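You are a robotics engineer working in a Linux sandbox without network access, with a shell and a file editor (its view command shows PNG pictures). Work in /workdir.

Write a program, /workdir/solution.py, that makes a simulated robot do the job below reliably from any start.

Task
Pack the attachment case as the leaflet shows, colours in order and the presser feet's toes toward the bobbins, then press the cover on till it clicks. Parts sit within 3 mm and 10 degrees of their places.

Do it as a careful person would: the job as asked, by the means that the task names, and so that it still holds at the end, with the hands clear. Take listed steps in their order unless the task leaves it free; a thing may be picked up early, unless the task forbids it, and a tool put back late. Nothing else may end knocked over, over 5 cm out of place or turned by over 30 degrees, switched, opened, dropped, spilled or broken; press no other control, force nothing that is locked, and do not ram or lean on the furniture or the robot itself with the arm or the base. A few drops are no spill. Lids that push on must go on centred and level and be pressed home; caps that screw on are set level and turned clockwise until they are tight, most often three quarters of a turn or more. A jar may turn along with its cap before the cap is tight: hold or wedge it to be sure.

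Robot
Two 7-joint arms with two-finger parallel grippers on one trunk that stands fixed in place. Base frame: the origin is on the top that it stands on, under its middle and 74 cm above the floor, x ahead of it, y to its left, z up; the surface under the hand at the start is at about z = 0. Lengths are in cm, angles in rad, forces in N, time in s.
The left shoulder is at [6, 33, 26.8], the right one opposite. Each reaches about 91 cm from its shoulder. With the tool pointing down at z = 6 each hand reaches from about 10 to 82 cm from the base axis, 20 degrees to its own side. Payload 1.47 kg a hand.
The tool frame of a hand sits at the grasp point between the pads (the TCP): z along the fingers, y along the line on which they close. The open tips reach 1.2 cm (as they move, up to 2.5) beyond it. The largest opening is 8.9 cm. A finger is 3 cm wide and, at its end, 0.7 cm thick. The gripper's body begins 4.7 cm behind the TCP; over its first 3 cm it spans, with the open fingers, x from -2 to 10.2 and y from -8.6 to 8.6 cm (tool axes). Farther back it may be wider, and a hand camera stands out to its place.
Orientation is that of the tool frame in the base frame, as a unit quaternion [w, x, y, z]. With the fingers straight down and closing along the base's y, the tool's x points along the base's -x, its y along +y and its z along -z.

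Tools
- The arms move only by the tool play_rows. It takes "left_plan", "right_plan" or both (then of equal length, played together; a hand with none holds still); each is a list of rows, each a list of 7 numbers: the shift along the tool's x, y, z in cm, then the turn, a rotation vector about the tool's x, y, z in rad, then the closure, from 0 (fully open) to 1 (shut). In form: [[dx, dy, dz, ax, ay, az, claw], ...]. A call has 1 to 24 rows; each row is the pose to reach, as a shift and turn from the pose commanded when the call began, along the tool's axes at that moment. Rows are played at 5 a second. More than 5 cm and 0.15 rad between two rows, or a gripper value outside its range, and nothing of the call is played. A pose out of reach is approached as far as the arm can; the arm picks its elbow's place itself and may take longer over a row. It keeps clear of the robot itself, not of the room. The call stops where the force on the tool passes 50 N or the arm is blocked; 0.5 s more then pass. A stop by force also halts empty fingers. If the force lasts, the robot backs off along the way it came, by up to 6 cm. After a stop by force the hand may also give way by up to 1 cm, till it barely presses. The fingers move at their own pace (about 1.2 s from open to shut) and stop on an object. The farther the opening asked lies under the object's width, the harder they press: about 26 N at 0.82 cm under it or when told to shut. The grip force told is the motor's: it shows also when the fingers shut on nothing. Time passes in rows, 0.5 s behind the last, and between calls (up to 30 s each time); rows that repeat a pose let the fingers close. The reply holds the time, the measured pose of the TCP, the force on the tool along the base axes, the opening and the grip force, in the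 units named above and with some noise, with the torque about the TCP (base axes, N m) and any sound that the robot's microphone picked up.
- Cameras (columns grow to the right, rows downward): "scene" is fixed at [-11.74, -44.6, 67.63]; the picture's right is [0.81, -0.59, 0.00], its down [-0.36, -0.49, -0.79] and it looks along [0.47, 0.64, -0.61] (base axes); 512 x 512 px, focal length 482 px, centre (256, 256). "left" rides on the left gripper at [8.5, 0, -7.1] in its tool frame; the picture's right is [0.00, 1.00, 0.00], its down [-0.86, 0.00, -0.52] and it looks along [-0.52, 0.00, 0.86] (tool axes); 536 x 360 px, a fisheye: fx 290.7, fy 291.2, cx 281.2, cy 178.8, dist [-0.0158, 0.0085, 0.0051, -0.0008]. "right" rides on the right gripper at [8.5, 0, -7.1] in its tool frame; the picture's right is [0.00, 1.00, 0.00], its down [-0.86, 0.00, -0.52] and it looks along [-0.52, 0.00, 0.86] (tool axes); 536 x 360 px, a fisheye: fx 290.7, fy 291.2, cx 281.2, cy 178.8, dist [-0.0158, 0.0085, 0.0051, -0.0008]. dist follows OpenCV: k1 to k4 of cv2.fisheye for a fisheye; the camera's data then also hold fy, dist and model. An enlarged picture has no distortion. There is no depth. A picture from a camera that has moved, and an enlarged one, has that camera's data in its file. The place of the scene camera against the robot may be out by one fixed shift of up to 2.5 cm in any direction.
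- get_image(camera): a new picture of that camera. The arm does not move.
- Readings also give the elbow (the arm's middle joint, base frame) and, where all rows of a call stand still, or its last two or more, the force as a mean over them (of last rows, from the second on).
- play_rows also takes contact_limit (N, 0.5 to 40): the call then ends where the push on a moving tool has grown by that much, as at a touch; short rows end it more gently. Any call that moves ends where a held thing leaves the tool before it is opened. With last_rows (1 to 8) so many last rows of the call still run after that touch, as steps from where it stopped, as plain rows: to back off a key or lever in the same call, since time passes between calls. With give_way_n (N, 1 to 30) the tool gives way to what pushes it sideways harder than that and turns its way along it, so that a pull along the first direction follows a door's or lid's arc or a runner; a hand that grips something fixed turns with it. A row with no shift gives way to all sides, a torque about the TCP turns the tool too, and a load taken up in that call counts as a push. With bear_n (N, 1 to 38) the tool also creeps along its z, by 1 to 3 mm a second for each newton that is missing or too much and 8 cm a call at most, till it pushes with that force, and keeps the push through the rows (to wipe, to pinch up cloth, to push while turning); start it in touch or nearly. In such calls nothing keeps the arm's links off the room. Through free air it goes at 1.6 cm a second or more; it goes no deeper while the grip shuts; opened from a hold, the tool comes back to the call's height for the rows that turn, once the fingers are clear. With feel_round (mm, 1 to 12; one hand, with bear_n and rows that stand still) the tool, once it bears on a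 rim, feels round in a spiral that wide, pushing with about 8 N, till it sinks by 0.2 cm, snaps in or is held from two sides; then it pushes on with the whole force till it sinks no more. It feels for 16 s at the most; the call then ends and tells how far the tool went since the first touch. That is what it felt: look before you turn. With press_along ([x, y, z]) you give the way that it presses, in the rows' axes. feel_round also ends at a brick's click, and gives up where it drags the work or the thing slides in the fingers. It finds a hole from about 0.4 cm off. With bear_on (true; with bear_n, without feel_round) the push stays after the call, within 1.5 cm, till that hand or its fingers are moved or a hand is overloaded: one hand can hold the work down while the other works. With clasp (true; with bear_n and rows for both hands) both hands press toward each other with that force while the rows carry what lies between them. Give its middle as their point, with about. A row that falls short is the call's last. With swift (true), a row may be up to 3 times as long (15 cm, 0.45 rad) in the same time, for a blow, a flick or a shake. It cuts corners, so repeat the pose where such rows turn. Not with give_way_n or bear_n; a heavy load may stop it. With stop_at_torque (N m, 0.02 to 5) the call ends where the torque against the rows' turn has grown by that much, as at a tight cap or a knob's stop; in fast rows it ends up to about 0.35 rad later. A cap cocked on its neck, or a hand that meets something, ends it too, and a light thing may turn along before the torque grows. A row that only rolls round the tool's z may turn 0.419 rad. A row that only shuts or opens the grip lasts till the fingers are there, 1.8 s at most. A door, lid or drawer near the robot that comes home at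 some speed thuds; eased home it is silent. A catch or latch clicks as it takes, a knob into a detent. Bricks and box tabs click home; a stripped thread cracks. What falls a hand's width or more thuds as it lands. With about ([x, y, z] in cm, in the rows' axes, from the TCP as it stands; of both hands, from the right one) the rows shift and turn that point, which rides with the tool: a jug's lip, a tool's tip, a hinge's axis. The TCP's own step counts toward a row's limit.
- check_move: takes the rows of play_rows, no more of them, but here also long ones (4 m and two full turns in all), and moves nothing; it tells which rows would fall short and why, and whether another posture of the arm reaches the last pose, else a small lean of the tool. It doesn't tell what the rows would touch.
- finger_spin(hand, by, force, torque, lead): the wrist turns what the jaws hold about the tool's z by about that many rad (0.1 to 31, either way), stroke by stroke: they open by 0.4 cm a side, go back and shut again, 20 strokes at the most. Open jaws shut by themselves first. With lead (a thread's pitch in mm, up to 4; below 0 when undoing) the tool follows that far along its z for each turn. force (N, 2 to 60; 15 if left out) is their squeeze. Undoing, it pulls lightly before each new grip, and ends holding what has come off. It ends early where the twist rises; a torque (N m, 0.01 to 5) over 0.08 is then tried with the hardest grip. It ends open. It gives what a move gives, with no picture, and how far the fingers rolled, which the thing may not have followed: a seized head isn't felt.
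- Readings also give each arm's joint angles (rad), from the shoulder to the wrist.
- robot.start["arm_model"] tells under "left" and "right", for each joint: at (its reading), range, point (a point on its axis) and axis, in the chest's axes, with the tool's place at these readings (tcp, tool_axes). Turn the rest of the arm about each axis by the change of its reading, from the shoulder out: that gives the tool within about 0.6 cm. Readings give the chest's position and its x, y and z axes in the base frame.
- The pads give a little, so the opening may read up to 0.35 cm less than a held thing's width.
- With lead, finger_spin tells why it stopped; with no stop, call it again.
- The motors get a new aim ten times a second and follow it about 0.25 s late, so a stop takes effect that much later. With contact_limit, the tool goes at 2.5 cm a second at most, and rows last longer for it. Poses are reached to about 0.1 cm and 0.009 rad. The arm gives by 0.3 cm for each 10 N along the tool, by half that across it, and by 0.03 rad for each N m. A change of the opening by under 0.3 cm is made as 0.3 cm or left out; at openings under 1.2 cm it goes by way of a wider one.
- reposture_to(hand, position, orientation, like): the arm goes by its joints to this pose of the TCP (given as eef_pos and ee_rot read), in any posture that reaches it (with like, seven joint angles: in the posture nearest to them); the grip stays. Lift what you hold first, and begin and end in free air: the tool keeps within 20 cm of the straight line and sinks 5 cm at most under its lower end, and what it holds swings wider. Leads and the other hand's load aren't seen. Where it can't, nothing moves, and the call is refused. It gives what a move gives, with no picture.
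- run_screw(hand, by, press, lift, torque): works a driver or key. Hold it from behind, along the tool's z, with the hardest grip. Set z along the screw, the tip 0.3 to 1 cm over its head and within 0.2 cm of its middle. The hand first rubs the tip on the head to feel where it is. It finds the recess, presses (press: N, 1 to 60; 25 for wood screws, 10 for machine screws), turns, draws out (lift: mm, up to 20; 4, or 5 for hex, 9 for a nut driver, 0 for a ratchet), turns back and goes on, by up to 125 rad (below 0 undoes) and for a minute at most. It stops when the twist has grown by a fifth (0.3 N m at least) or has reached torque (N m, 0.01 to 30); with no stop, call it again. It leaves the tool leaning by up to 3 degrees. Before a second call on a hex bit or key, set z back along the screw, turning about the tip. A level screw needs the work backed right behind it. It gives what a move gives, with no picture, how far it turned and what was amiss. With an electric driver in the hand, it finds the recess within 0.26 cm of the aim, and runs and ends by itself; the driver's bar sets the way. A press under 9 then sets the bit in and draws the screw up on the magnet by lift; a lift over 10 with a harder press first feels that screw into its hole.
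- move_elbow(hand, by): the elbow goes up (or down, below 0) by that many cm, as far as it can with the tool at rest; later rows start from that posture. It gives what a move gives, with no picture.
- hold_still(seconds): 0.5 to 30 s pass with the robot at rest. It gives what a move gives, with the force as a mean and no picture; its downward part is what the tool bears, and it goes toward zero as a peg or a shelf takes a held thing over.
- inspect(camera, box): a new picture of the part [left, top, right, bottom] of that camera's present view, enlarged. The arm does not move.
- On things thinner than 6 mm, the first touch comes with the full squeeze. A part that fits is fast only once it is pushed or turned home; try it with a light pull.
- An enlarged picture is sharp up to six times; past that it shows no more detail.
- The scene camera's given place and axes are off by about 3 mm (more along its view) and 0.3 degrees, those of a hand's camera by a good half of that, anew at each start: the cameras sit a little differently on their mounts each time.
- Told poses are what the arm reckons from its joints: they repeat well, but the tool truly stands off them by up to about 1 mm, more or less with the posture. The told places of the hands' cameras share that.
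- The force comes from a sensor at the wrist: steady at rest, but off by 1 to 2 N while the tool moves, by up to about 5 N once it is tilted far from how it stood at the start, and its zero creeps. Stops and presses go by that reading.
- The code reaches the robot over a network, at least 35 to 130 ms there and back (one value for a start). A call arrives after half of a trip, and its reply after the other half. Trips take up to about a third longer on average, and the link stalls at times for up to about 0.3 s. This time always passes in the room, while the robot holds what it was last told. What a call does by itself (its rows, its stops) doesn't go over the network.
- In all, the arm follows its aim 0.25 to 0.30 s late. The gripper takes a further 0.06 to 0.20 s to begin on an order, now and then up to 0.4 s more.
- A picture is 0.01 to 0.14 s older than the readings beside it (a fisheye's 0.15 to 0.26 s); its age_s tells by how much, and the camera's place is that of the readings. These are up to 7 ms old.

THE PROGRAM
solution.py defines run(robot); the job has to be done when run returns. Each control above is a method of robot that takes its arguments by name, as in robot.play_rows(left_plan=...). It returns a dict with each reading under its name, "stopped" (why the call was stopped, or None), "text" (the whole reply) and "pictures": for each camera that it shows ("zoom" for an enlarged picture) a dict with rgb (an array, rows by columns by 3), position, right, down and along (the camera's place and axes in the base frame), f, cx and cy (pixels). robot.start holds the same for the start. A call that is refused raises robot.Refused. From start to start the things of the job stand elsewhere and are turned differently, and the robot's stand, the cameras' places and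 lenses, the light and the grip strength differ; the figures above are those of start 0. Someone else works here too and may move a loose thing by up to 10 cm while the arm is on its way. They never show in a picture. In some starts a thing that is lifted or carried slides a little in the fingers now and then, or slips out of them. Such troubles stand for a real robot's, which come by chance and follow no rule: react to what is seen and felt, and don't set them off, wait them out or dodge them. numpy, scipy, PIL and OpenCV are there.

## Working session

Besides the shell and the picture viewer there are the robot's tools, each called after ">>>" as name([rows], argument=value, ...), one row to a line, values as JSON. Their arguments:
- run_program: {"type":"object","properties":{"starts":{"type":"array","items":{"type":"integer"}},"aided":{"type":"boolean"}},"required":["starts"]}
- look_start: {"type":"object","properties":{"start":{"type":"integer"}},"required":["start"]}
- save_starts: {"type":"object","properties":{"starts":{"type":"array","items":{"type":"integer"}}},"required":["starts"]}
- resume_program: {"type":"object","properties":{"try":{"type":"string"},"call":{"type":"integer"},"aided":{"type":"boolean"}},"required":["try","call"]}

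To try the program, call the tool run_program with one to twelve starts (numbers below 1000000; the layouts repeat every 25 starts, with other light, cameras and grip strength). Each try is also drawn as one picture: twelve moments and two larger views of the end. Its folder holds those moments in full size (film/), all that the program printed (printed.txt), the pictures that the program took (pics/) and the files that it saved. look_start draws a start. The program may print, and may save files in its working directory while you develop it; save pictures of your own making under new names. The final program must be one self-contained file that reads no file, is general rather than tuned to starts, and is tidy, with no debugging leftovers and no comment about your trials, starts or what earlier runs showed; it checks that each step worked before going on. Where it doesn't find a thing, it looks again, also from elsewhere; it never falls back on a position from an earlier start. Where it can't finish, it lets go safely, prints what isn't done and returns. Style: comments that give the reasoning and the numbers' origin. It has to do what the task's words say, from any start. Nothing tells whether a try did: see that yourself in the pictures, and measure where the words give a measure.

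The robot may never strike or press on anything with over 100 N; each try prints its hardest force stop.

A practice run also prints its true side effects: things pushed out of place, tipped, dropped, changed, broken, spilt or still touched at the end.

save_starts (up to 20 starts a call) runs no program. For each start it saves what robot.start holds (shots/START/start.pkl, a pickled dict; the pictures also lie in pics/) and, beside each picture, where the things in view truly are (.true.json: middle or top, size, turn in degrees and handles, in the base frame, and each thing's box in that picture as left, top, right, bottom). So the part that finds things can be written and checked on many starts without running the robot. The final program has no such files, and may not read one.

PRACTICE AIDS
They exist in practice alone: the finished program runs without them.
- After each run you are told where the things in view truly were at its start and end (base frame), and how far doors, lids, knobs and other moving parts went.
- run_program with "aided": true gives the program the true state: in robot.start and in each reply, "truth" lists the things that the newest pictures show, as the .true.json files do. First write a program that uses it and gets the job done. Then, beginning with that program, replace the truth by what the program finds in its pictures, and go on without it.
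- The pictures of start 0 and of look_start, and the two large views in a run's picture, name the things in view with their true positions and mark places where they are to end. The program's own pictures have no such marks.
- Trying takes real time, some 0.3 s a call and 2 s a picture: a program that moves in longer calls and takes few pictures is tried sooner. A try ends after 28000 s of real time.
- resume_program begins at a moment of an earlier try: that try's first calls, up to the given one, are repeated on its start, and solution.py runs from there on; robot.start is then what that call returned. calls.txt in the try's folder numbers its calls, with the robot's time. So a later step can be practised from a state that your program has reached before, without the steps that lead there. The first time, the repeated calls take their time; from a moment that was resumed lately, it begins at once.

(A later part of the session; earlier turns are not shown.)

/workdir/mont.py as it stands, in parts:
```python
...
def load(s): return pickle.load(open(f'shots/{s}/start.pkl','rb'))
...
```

View /workdir/v/scenes0.png

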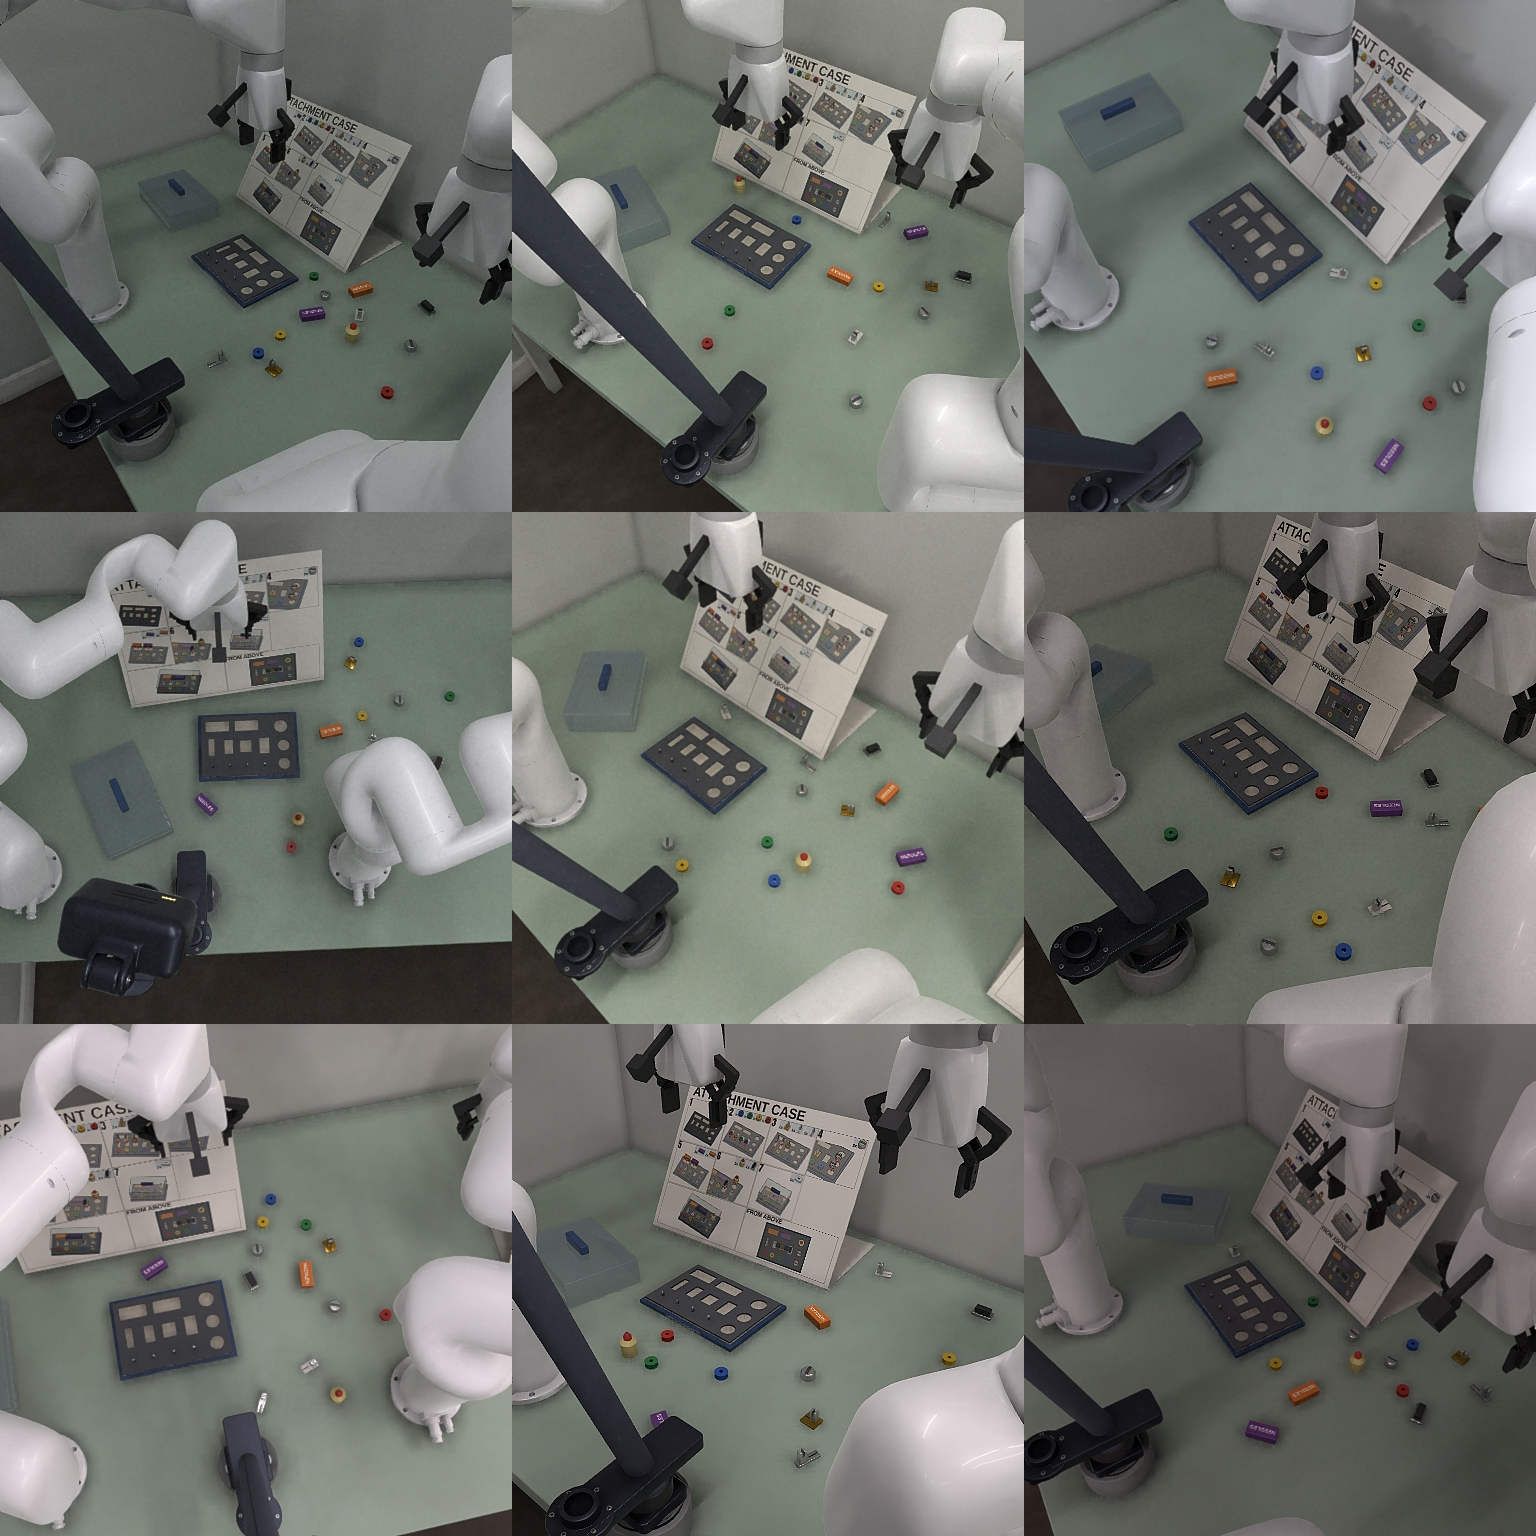

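View /workdir/v/scenes9.png

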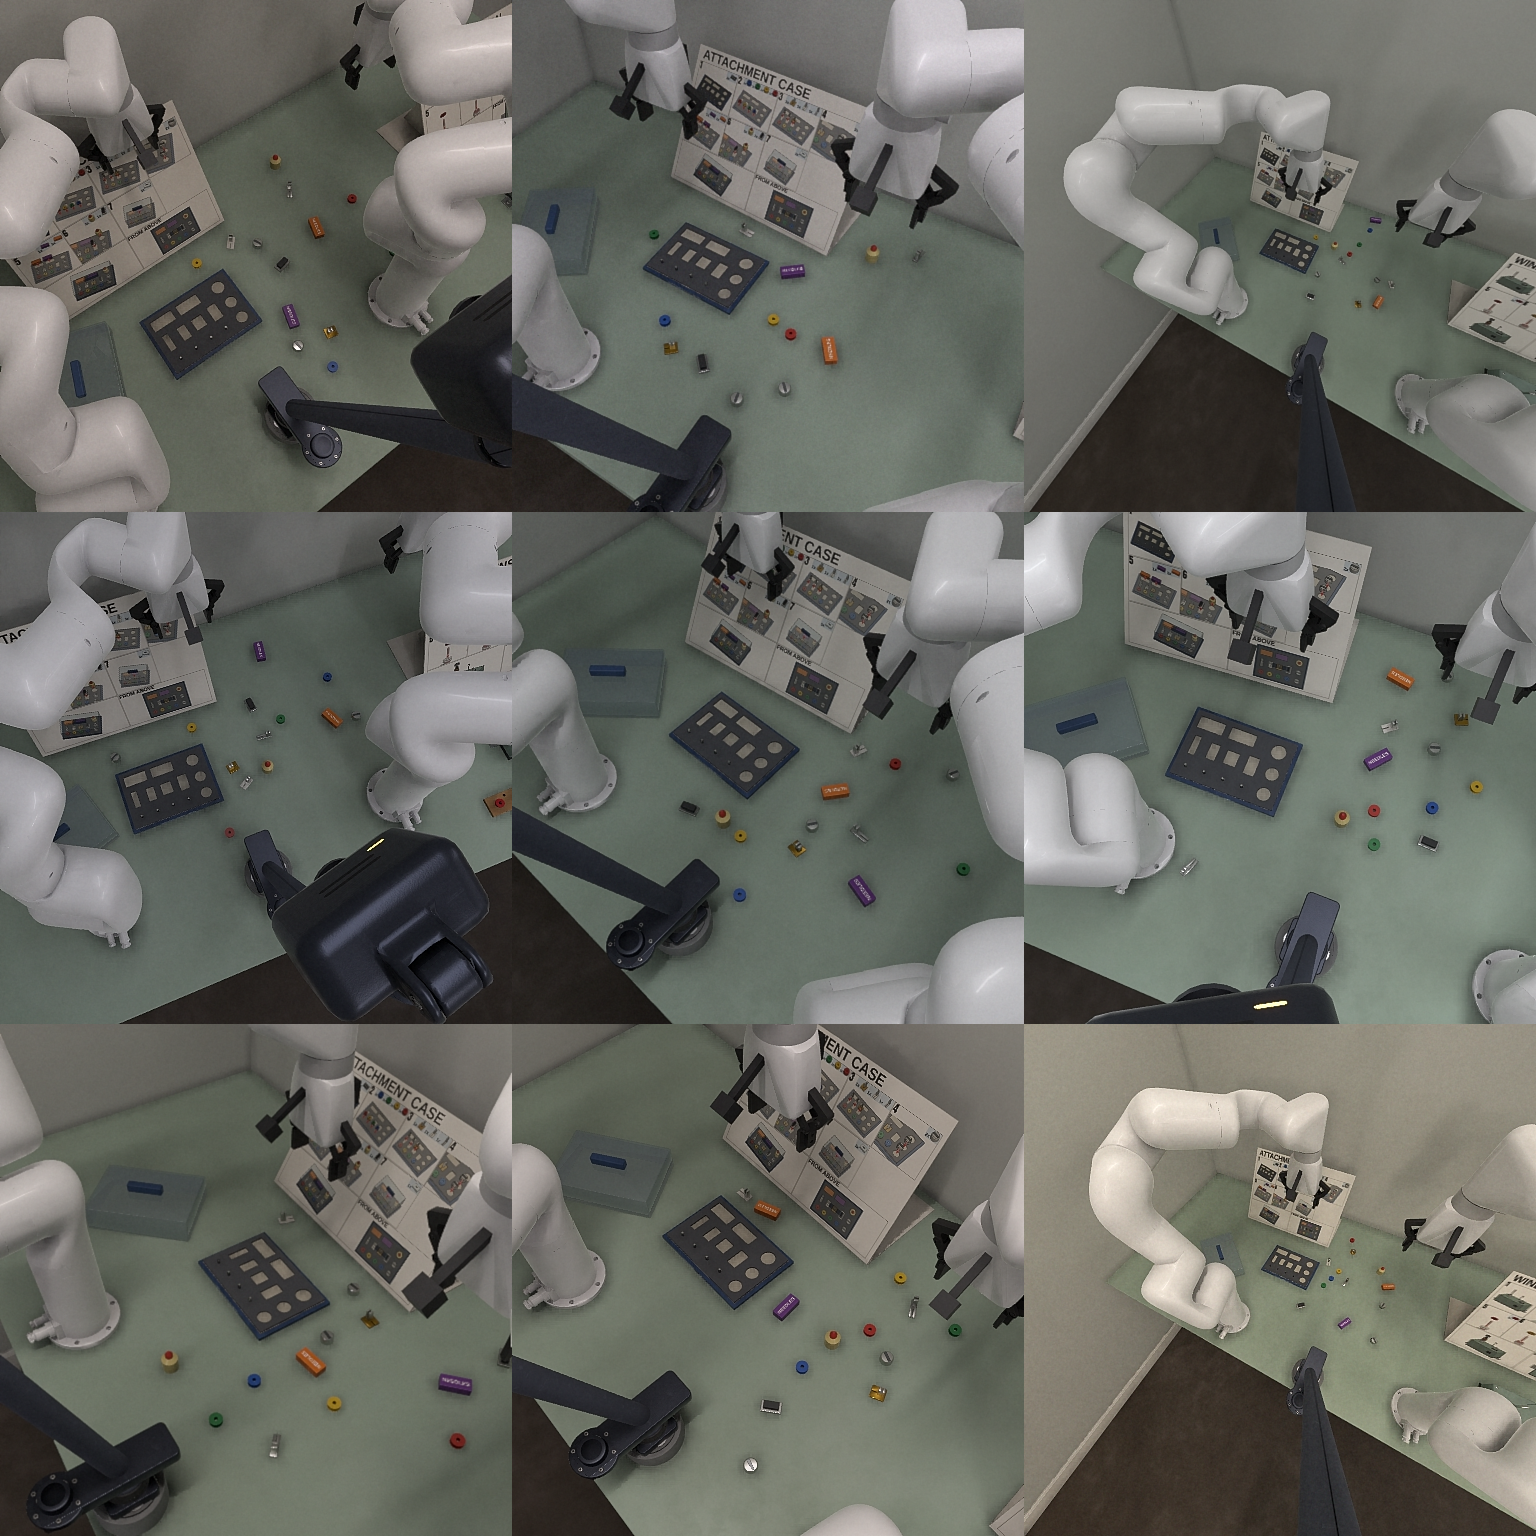

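View /workdir/v/scenes18.png

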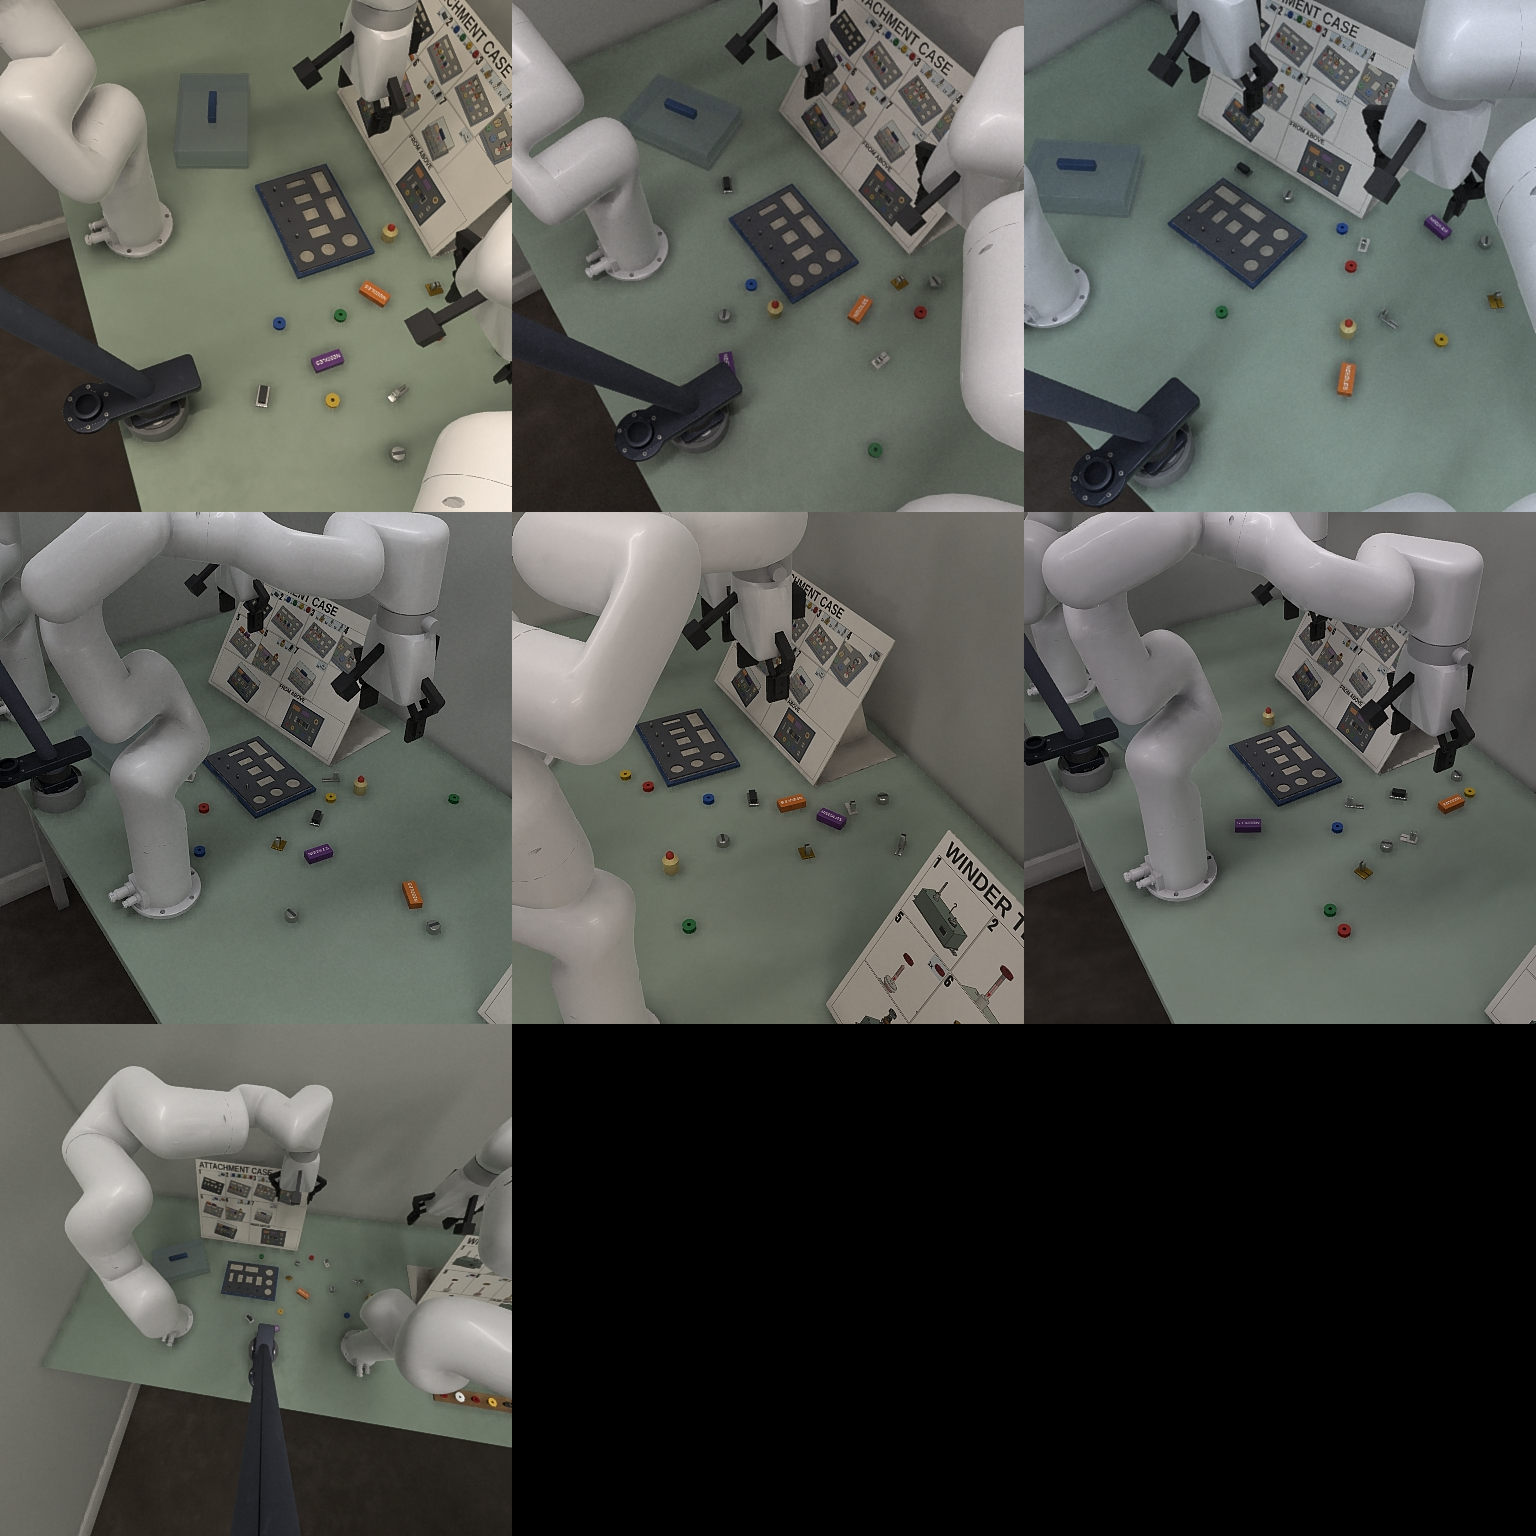

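>>> look_start(start=7)

```text
time: 0.0
left_eef_pos: [37.72, 26.85, 33.71]
left_ee_rot: [0.0, 0.0, 1.0, 0.0]
left_contact_force: [0.0, 0.0, 0.0]
left_ft_torque: [0.0, 0.0, 0.0]
left_finger_gap: 8.89
left_grip_force: 0.0
left_joint angles: [1.4, -0.878, -0.754, 2.175, -0.557, 1.669, -2.342]
left_elbow: [6.1, 53.41, 48.5]
right_eef_pos: [37.63, -10.76, 34.66]
right_ee_rot: [-0.001, -0.001, 1.0, -0.001]
right_contact_force: [0.0, 0.0, 0.0]
right_ft_torque: [0.0, 0.0, 0.0]
right_finger_gap: 8.89
right_grip_force: 0.2
right_joint angles: [0.988, -0.326, -0.309, 2.014, -0.099, 1.442, -2.436]
right_elbow: [4.81, -37.8, 56.21]
chest position: [0.02, -0.01, 26.79]
chest axes: [[1.0, 0.0, 0.0], [0.0, 1.0, 0.0], [0.0, 0.0, 1.0]]
pictures: runs/003_start7/pics/000_scene.png, runs/003_start7/pics/000_right.png, runs/003_start7/pics/000_left.png
```

View /workdir/runs/003_start7/pics/000_scene.png

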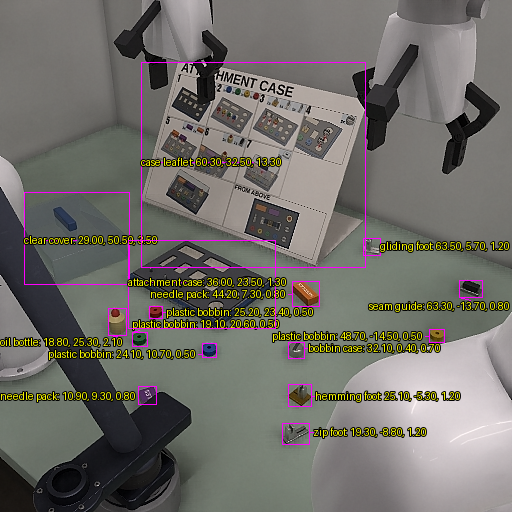

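```bash
cd /workdir; cat > solution.py <<'E'
import numpy as np, cv2, pickle
from scipy.spatial.transform import Rotation as Rot
def run(robot):
    s=robot.start
    print(list(s.keys()))
    print(s.get('truth'))
    out=[]
    def z(cam,box):
        r=robot.inspect(camera=cam,box=box)
        p=r['pictures']['zoom']
        print(cam,box,p['rgb'].shape,{k:v for k,v in p.items() if k!='rgb'},r['time'] if 'time' in r else None, list(r.keys()))
        out.append(p)
    z('scene',[140,50,380,290])
    z('scene',[225,180,315,270])
    z('scene',[160,70,270,180])
    z('scene',[250,80,360,190])
    z('scene',[150,125,260,235])
    z('scene',[120,215,290,345])
    z('scene',[255,355,345,445])
    z('scene',[20,185,135,300])
    z('left',[100,0,460,240])
    z('left',[150,150,450,350])
    z('right',[250,0,450,150])
    pickle.dump(out,open('z.pkl','wb'))
E
```

```text
(no output)
```

>>> run_program(starts=[7], aided=true)

```text
start 7: the program ran to its end; ended at 1 s after 11 calls; force stops 0; side effects: none; picture: runs/004_start7/film.png
truly, at the start (base frame, cm): plastic bobbin middle [25.2, 23.4, 0.5], turned 85.0 degrees; plastic bobbin middle [48.7, -14.5, 0.5], turned -10.0 degrees; plastic bobbin middle [19.1, 20.6, 0.5], turned 42.0 degrees; plastic bobbin middle [24.1, 10.7, 0.5], turned 81.0 degrees; bobbin case middle [32.1, 0.4, 0.7], turned -168.0 degrees; bobbin case middle [29.5, -13.4, 0.7], turned 93.0 degrees; zip foot middle [19.3, -8.8, 1.2], turned 73.0 degrees; gliding foot middle [63.5, 5.7, 1.2], turned 18.0 degrees; hemming foot middle [25.1, -5.3, 1.2], turned 176.0 degrees; needle pack middle [44.2, 7.3, 0.8], turned 69.0 degrees; needle pack middle [10.9, 9.3, 0.8], turned 63.0 degrees; oil bottle middle [18.8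, 25.3, 2.1], turned -78.0 degrees; seam guide middle [63.3, -13.7, 0.8], turned 3.0 degrees; clear cover middle [29.0, 50.5, 3.5], turned -104.0 degrees; attachment case middle [36.0, 23.5, 1.3], turned -90.0 degrees; case leaflet middle [60.3, 32.5, 13.3], turned -85.0 degrees
truly, at the end (base frame, cm): plastic bobbin middle [25.2, 23.4, 0.5], turned 85.0 degrees; plastic bobbin middle [48.7, -14.5, 0.5], turned -10.0 degrees; plastic bobbin middle [19.1, 20.6, 0.5], turned 42.0 degrees; plastic bobbin middle [24.1, 10.7, 0.5], turned 81.0 degrees; bobbin case middle [32.1, 0.4, 0.7], turned -168.0 degrees; bobbin case middle [29.5, -13.4, 0.7], turned 93.0 degrees; zip foot middle [19.3, -8.8, 1.2], turned 73.0 degrees; gliding foot middle [63.5, 5.7, 1.2], turned 18.0 degrees; hemming foot middle [25.1, -5.3, 1.2], turned 176.0 degrees; needle pack middle [44.2, 7.3, 0.8], turned 69.0 degrees; needle pack middle [10.9, 9.3, 0.8], turned 63.0 degrees; oil bottle middle [18.8, 25.3, 2.1], turned -78.0 degrees; seam guide middle [63.3, -13.7, 0.8], turned 3.0 degrees; clear cover middle [29.0, 50.5, 3.5], turned -104.0 degrees; attachment case middle [36.0, 23.5, 1.3], turned -90.0 degrees; case leaflet middle [60.3, 32.5, 13.3], turned -85.0 degrees
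266, -0.7794,  0.    ]), 'down': array([-0.4393, -0.3532, -0.826 ]), 'along': array([ 0.6438,  0.5176, -0.5637]), 'f': 2980.0, 'cx': 493.4, 'cy': 609.7, 'age_s': 0.048} None ['stopped', 'text', '4.65 times; it has an f, cx and cy of its own', 'truth', 'pictures']
scene [120, 215, 290, 345] (512, 512, 3) {'position': array([-25.96, -39.83,  64.86]), 'right': array([ 0.6266, -0.7794,  0.    ]), 'down': array([-0.4393, -0.3532, -0.826 ]), 'along': array([ 0.6438,  0.5176, -0.5637]), 'f': 1928.2, 'cx': 409.6, 'cy': 183.7, 'age_s': 0.048} None ['stopped', 'text', '3.01 times; it has an f, cx and cy of its own', 'truth', 'pictures']
scene [255, 355, 345, 445] (512, 512, 3) {'position': array([-25.96, -39.83,  64.86]), 'right': array([ 0.6266, -0.7794,  0.    ]), 'down': array([-0.4393, -0.3532, -0.826 ]), 'along': array([ 0.6438,  0.5176, -0.5637]), 'f': 3642.2, 'cx': 5.7, 'cy': -563.2, 'age_s': 0.049} None ['stopped', 'text', '5.69 times; it has an f, cx and cy of its own', 'truth', 'pictures']
scene [20, 185, 135, 300] (512, 512, 3) {'position': array([-25.96, -39.83,  64.86]), 'right': array([ 0.6266, -0.7794,  0.    ]), 'down': array([-0.4393, -0.3532, -0.826 ]), 'along': array([ 0.6438,  0.5176, -0.5637]), 'f': 2850.5, 'cx': 1050.7, 'cy': 316.1, 'age_s': 0.026} None ['stopped', 'text', '4.45 times; it has an f, cx and cy of its own', 'truth', 'pictures']
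left [100, 0, 460, 240] (536, 536, 3) {'position': array([29.18, 26.98, 40.82]), 'right': array([-6.e-04,  1.e+00,  3.e-04]), 'down': array([8.548e-01, 3.000e-04, 5.190e-01]), 'along': array([ 5.190e-01,  6.000e-04, -8.548e-01]), 'f': 314.2, 'cx': 270.3, 'cy': 361.9, 'age_s': 0.173} None ['stopped', 'text', '1.08 times; it has an f, cx and cy of its own', 'truth', 'pictures']
left [150, 150, 450, 350] (536, 536, 3) {'position': array([29.18, 26.98, 40.82]), 'right': array([-6.e-04,  1.e+00,  3.e-04]), 'down': array([8.548e-01, 3.000e-04, 5.190e-01]), 'along': array([ 5.190e-01,  5.000e-04, -8.548e-01]), 'f': 402.6, 'cx': 225.9, 'cy': 133.6, 'age_s': 0.183} None ['stopped', 'text', '1.38 times; it has an f, cx and cy of its own', 'truth', 'pictures']
right [250, 0, 450, 150] (536, 536, 3) {'position': array([ 29.12, -10.72,  41.69]), 'right': array([-0.0016,  1.    , -0.001 ]), 'down': array([0.8558, 0.0018, 0.5174]), 'along': array([ 0.5174, -0.    , -0.8558]), 'f': 591.6, 'cx': 73.4, 'cy': 541.8, 'age_s': 0.213} None ['stopped', 'text', '2.04 times; it has an f, cx and cy of its own', 'truth', 'pictures']
```

```bash
cd /workdir; ls -R runs/004_start7; head -c 1500 runs/004_start7/printed.txt; python3 - <<'E'
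import pickle,cv2,numpy as np
import glob
f=glob.glob('/workdir/runs/004_start7/**/z.pkl',recursive=True)[0]
o=pickle.load(open(f,'rb'))
ims=[cv2.resize(p['rgb'],(512,512)) for p in o]
m=np.vstack([np.hstack(ims[0:3]),np.hstack(ims[3:6])])
cv2.imwrite('/workdir/v/a.png',m[...,::-1])
m=np.vstack([np.hstack(ims[6:9]),np.hstack(ims[9:11]+[ims[0]*0])])
cv2.imwrite('/workdir/v/b.png',m[...,::-1])
E
```

```text
runs/004_start7:
calls.txt
film
film.png
pics
printed.txt
solution.py
z.pkl

runs/004_start7/film:
00_0s.png
01_0s.png
02_0s.png
03_0s.png
04_0s.png
05_0s.png
06_1s.png
07_1s.png
08_1s.png
09_1s.png
10_1s.png
11_1s.png

runs/004_start7/pics:
000_left.json
000_left.png
000_right.json
000_right.png
000_scene.json
000_scene.png
001_zoom.json
001_zoom.png
002_zoom.json
002_zoom.png
003_zoom.json
003_zoom.png
004_zoom.json
004_zoom.png
005_zoom.json
005_zoom.png
006_zoom.json
006_zoom.png
007_zoom.json
007_zoom.png
008_zoom.json
008_zoom.png
009_zoom.json
009_zoom.png
010_zoom.json
010_zoom.png
011_zoom.json
011_zoom.png
['stopped', 'text', 'time', 'left_eef_pos', 'left_ee_rot', 'left_contact_force', 'left_ft_torque', 'left_finger_gap', 'left_grip_force', 'left_joint angles', 'left_elbow', 'right_eef_pos', 'right_ee_rot', 'right_contact_force', 'right_ft_torque', 'right_finger_gap', 'right_grip_force', 'right_joint angles', 'right_elbow', 'chest position', 'chest axes', 'truth', 'pictures', 'arm_model']
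[{'name': 'plastic bobbin', 'centre': [25.2, 23.4, 0.5], 'size': [2.1, 2.1, 0.9], 'yaw': 85.0, 'tilt': 0, 'foot_top_z': [0.0, 0.9]}, {'name': 'plastic bobbin', 'centre': [48.7, -14.5, 0.5], 'size': [2.1, 2.1, 0.9], 'yaw': -10.0, 'tilt': 0, 'foot_top_z': [0.0, 0.9]}, {'name': 'plastic bobbin', 'centre': [19.1, 20.6, 0.5], 'size': [2.1, 2.1, 0.9], 'yaw': 42.0, 'tilt': 0, 'foot_top_z': [0.0, 0.9]}, {'name': 'plastic bobbin', 'centre': [24.1, 10.7, 0.5], 'size': [2.1, 2.1, 0.9], 'yaw': 81.0, 'tilt': 0, 'foot_top_z': [0.0, 0.9]}, {'name': 'bobbin case', 'centre': [32.1, 0.4, 0.7], 'size': [2.3, 2.3, 1.4], 'yaw': -168.0, 'tilt': 0, 'foot_top_z': [0.0, 1.4]}, {'name': 'bobbin case', 'centre': [29.5, -13.4, 0.7], 'size': [2.3, 2.3, 1.4], 'yaw': 93.0, 'tilt': 0, 'foot_top_z': [0.0, 1.4]}, {'name': 'zip foot', 'centre': [19.3, -8.8, 1.2], 'size': [1.1, 3.6, 2.4], 'yaw': 73.0, 'tilt': 0, 'foot_top_z': [0.0, 2.4]}, {'name': 'gliding foot', 'centre': [63.5, 5.7, 1.2], 'size': [1.6, 3.0, 2.4], 'yaw': 18.0, 'tilt': 0, 'foot_top_z': [0.0, 2.4]}, {'name': 'hemming foot', 'centre': [25.1, -5.3, 1.2], 'size': [2
```

View /workdir/v/a.png

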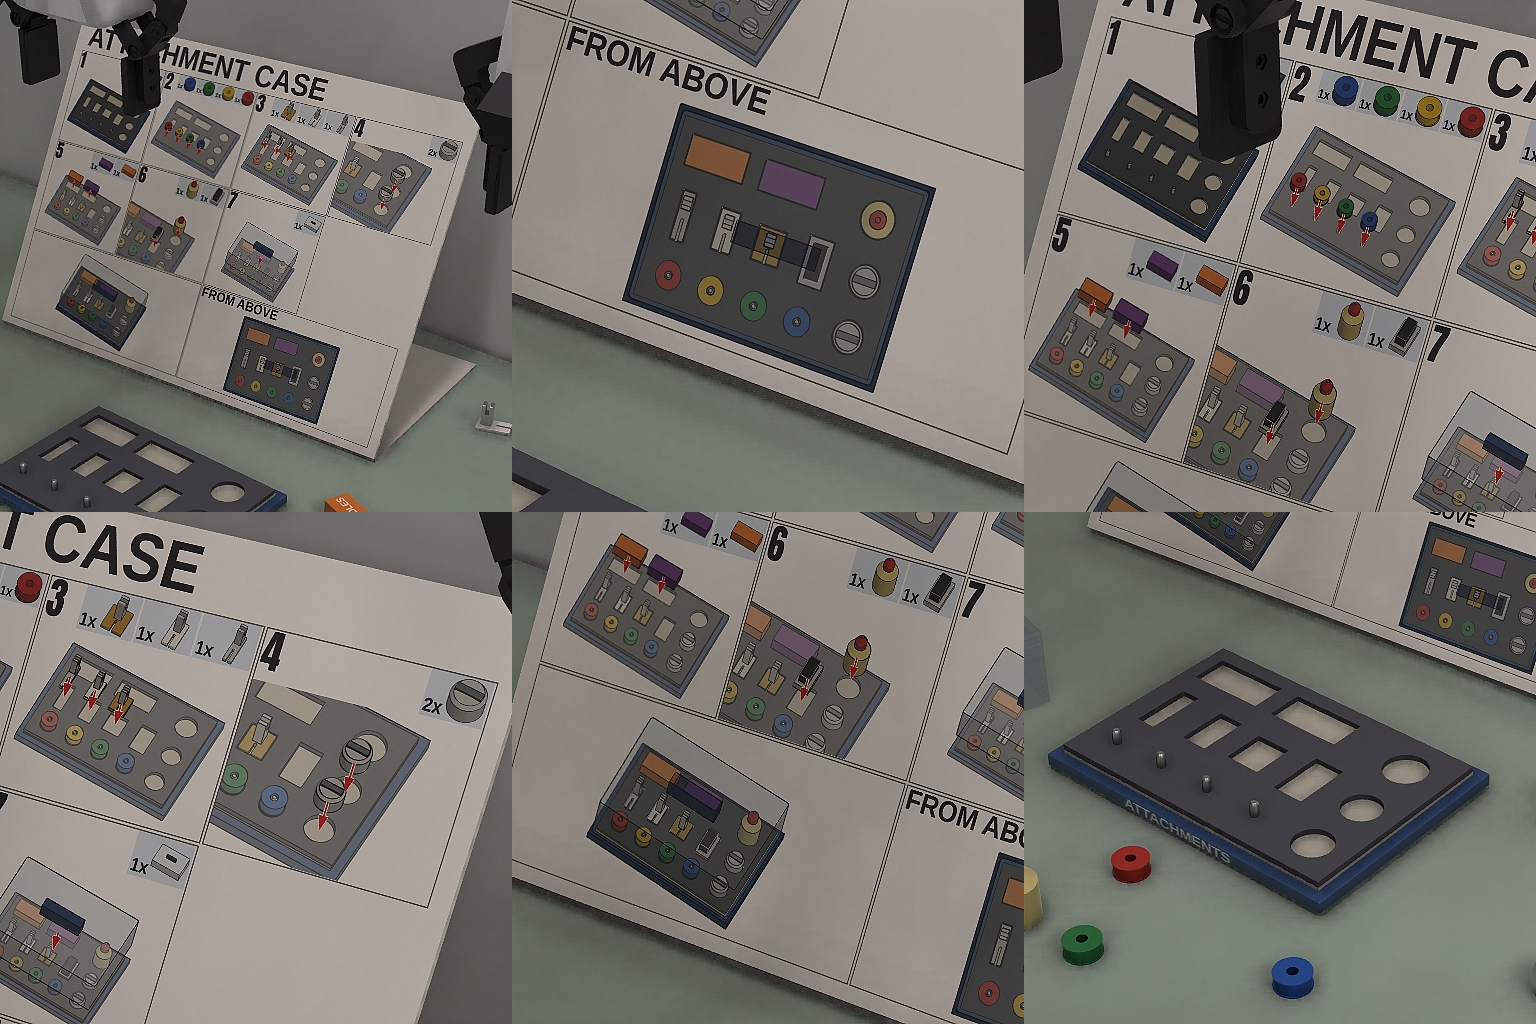

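View /workdir/v/b.png

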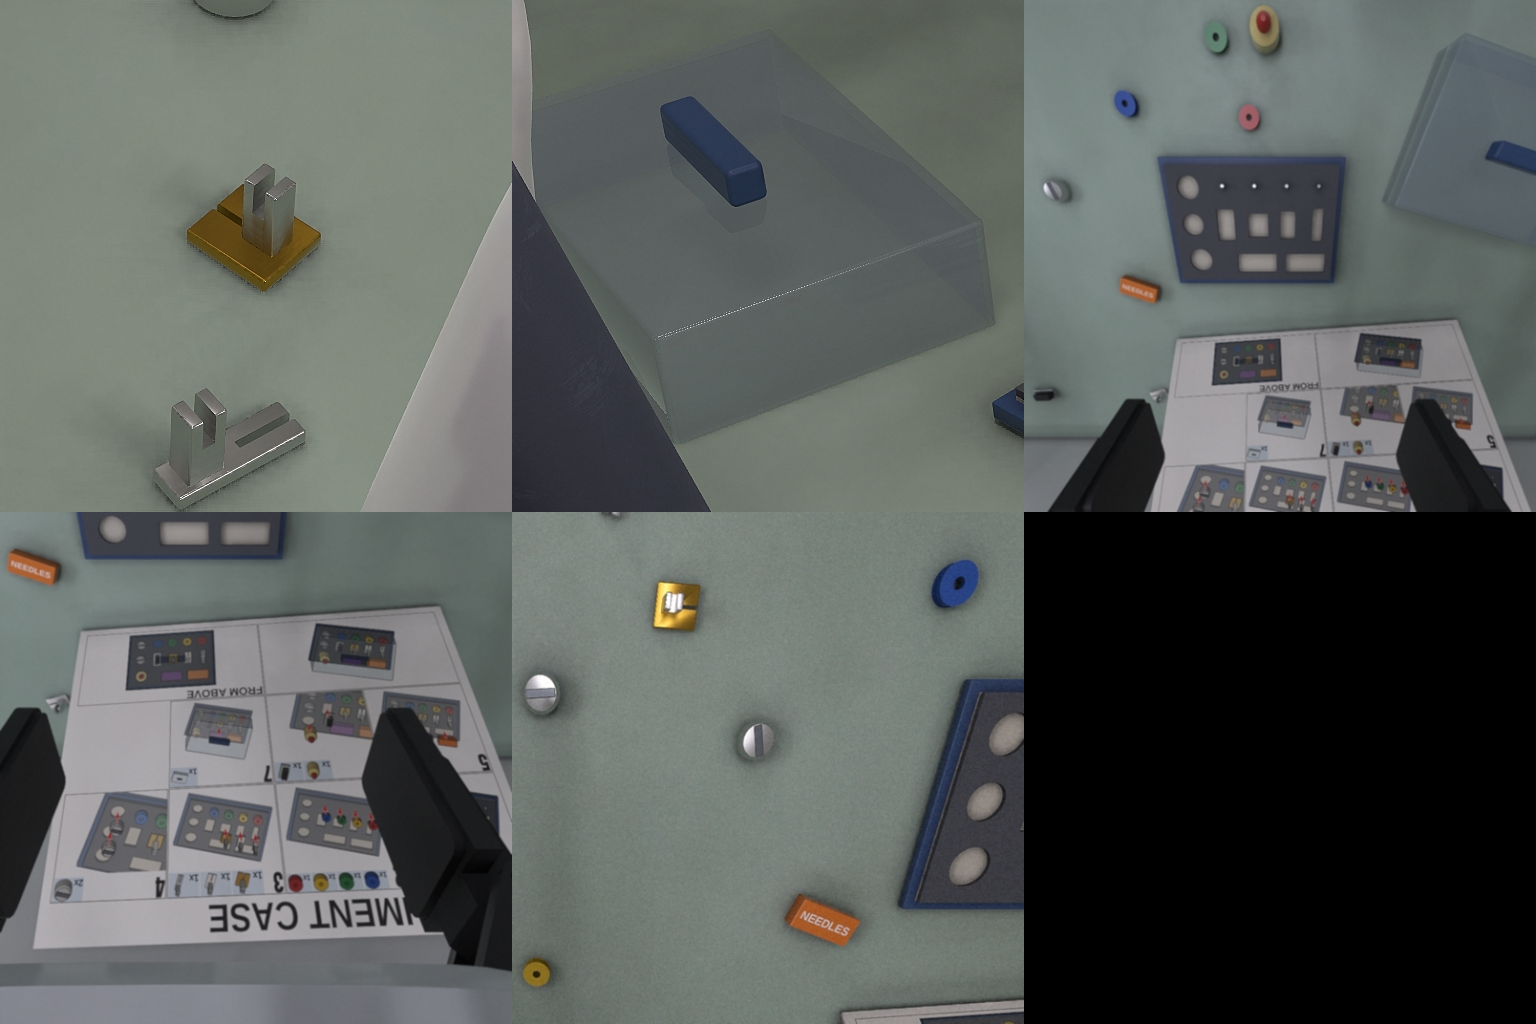

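```bash
cd /workdir; cat > dev.py <<'E'
import pickle,json,numpy as np,cv2
def load(s): return pickle.load(open(f'/workdir/shots/{s}/start.pkl','rb'))
def truth(s):
    T={}
    for c in ['scene','left','right']:
        for t in json.load(open(f'/workdir/shots/{s}/pics/000_{c}.true.json'))['things']:
            T[(t['name'],tuple(t['centre']))]=t
    return list(T.values())
def project(p,X):
    X=np.asarray(X,float)
    d=X-np.asarray(p['position'])
    x=d@np.asarray(p['right']);y=d@np.asarray(p['down']);z=d@np.asarray(p['along'])
    if p.get('model')=='fisheye':
        r=np.hypot(x,y)+1e-12; th=np.arctan2(r,z); k=p['dist']; t2=th*th
        td=th*(1+t2*(k[0]+t2*(k[1]+t2*(k[2]+t2*k[3]))))
        return np.stack([p['cx']+p['f']*td*x/r,p['cy']+p['fy']*td*y/r],-1)
    return np.stack([p['cx']+p['f']*x/z,p['cy']+p.get('fy',p['f'])*y/z],-1)
def sample(p,X):
    uv=project(p,X).astype(np.float32)
    return cv2.remap(p['rgb'],uv[...,0],uv[...,1],cv2.INTER_CUBIC)
def readpic(path):
    p=json.load(open(path.replace('.png','.json')))
    p={k:(np.array(v) if isinstance(v,list) else v) for k,v in p.items()}
    p['rgb']=cv2.imread(path)[...,::-1].copy()
    return p
def montage(ims,cols,path,size=None):
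    if size: ims=[cv2.resize(i,size,interpolation=cv2.INTER_AREA) for i in ims]
    h=max(i.shape[0] for i in ims);w=max(i.shape[1] for i in ims)
    rows=(len(ims)+cols-1)//cols
    m=np.zeros((rows*h,cols*w,3),np.uint8)
    for k,i in enumerate(ims):
        if i.ndim==2: i=np.dstack([i]*3)
        m[k//cols*h:k//cols*h+i.shape[0],k%cols*w:k%cols*w+i.shape[1]]=i
    cv2.imwrite(path,m[...,::-1])
E
python3 - <<'E'
from dev import *
ims=[]
for s in range(25):
    st=load(s);T=truth(s)
    L=[t for t in T if t['name']=='case leaflet'][0]
    a=np.radians(L['yaw']);ex=np.array([np.cos(a),np.sin(a),0]);ey=np.array([-np.sin(a),np.cos(a),0])
    o=np.array([*L['centre'][:2],0])-ey*9.6
    up=ey*np.sin(np.radians(27))+np.array([0,0,np.cos(np.radians(27))])
    u,v=np.meshgrid(np.arange(2,20,.06),np.arange(12,-1,-.06))
    X=o+u[...,None]*ex+v[...,None]*up
    im=sample(st['pictures']['left'],X)
    ims.append(np.clip(im*1.6,0,255).astype(np.uint8))
    print(s,[t['size'] for t in T if t['name'] in('case leaflet','attachment case','clear cover')], st['left_eef_pos'], st['right_eef_pos'],st['pictures']['left']['f'],st['pictures']['scene']['f'])
montage(ims,5,'v/a.png')
import collections
sz=collections.defaultdict(set)
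for s in range(25):
    for t in truth(s): sz[t['name']].add((tuple(t['size']),t['tilt']))
for k,v in sz.items(): print(k,v)
E
```

```text
0 [[20.4, 14.0, 6.9], [21.0, 14.6, 2.5], [42.0, 19.3, 26.5]] [40.44, 22.52, 28.81] [41.22, -21.04, 25.91] 290.7 482.5
1 [[20.4, 14.0, 6.9], [21.0, 14.6, 2.5], [42.0, 19.3, 26.5]] [39.83, 23.61, 26.94] [45.81, -6.72, 25.64] 290.7 542.9
2 [[20.4, 14.0, 6.9], [42.0, 19.3, 26.5], [21.0, 14.6, 2.5]] [42.87, 17.36, 30.84] [44.3, -13.31, 28.94] 290.7 610.9
3 [[20.4, 14.0, 6.9], [42.0, 19.3, 26.5], [21.0, 14.6, 2.5]] [45.68, -7.23, 24.6] [18.59, -71.01, 25.27] 290.7 703.4
4 [[20.4, 14.0, 6.9], [42.0, 19.3, 26.5], [21.0, 14.6, 2.5]] [36.6, 14.02, 34.78] [39.43, -24.09, 30.59] 290.7 532.1
5 [[20.4, 14.0, 6.9], [42.0, 19.3, 26.5], [21.0, 14.6, 2.5]] [43.42, 16.06, 26.53] [36.74, -13.65, 31.75] 290.7 633.3
6 [[20.4, 14.0, 6.9], [42.0, 19.3, 26.5]] [46.24, -1.61, 28.77] [41.54, -48.8, 24.7] 290.7 652.3
7 [[20.4, 14.0, 6.9], [21.0, 14.6, 2.5], [42.0, 19.3, 26.5]] [37.72, 26.85, 33.71] [37.63, -10.76, 34.66] 290.7 640.2
8 [[20.4, 14.0, 6.9], [42.0, 19.3, 26.5], [21.0, 14.6, 2.5]] [45.82, 6.63, 25.06] [39.89, -23.55, 28.08] 290.7 535.2
9 [[20.4, 14.0, 6.9], [42.0, 19.3, 26.5], [21.0, 14.6, 2.5]] [52.92, -1.1, 25.37] [40.97, -49.22, 27.32] 290.7 540.2
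10 [[20.4, 14.0, 6.9], [42.0, 19.3, 26.5], [21.0, 14.6, 2.5]] [41.34, 32.27, 29.24] [38.27, -8.45, 33.22] 290.7 543.0
11 [[20.4, 14.0, 6.9], [21.0, 14.6, 2.5], [42.0, 19.3, 26.5]] [40.65, 22.23, 27.7] [37.29, -11.85, 32.6] 290.7 217.1
12 [[20.4, 14.0, 6.9], [42.0, 19.3, 26.5]] [46.26, -0.69, 28.99] [41.59, -45.48, 32.47] 290.7 508.6
13 [[20.4, 14.0, 6.9], [42.0, 19.3, 26.5], [21.0, 14.6, 2.5]] [47.62, 27.98, 24.02] [37.77, -10.19, 30.59] 290.7 588.3
14 [[20.4, 14.0, 6.9], [42.0, 19.3, 26.5], [21.0, 14.6, 2.5]] [34.24, 18.97, 34.84] [38.01, -9.48, 33.52] 290.7 627.3
15 [[20.4, 14.0, 6.9], [42.0, 19.3, 26.5], [21.0, 14.6, 2.5]] [46.26, 23.2, 24.21] [35.29, -17.03, 34.73] 290.7 609.2
16 [[20.4, 14.0, 6.9], [42.0, 19.3, 26.5], [21.0, 14.6, 2.5]] [37.44, 11.45, 34.11] [40.88, -21.74, 26.01] 290.7 583.2
17 [[20.4, 14.0, 6.9], [42.0, 19.3, 26.5], [21.0, 14.6, 2.5]] [46.29, 25.51, 27.41] [36.83, -13.24, 33.16] 290.7 212.8
18 [[20.4, 14.0, 6.9], [21.0, 14.6, 2.5], [42.0, 19.3, 26.5]] [40.71, 22.04, 29.43] [36.09, -15.21, 33.32] 290.7 609.9
19 [[20.4, 14.0, 6.9], [42.0, 19.3, 26.5], [21.0, 14.6, 2.5]] [36.79, 28.14, 31.04] [38.96, -4.03, 29.12] 290.7 589.1
20 [[20.4, 14.0, 6.9], [21.0, 14.6, 2.5], [42.0, 19.3, 26.5]] [35.28, 17.08, 34.35] [37.36, -11.74, 34.15] 290.7 597.5
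21 [[20.4, 14.0, 6.9], [42.0, 19.3, 26.5], [21.0, 14.6, 2.5]] [38.47, -7.35, 32.02] [36.95, -49.98, 34.87] 290.7 703.4
22 [[20.4, 14.0, 6.9], [42.0, 19.3, 26.5], [21.0, 14.6, 2.5]] [44.02, 21.9, 26.31] [38.28, -8.52, 33.63] 290.7 703.4
23 [[20.4, 14.0, 6.9], [42.0, 19.3, 26.5], [21.0, 14.6, 2.5]] [45.62, -7.65, 25.71] [36.75, -54.17, 30.95] 290.7 703.4
24 [[20.4, 14.0, 6.9], [42.0, 19.3, 26.5], [21.0, 14.6, 2.5]] [46.23, -2.95, 25.77] [37.97, -40.39, 30.73] 290.7 211.9
plastic bobbin {((2.1, 2.1, 0.9), 0)}
bobbin case {((2.3, 2.3, 1.4), 0)}
zip foot {((1.1, 3.6, 2.4), 0)}
gliding foot {((1.6, 3.0, 2.4), 0)}
hemming foot {((2.2, 2.5, 2.4), 0)}
needle pack {((4.8, 2.2, 1.5), 0)}
oil bottle {((2.6, 2.6, 4.2), 0)}
seam guide {((1.9, 3.4, 1.6), 0)}
clear cover {((20.4, 14.0, 6.9), 0)}
attachment case {((21.0, 14.6, 2.5), 0)}
case leaflet {((42.0, 19.3, 26.5), 0)}
winder leaflet {((42.0, 19.3, 26.5), 0)}
```

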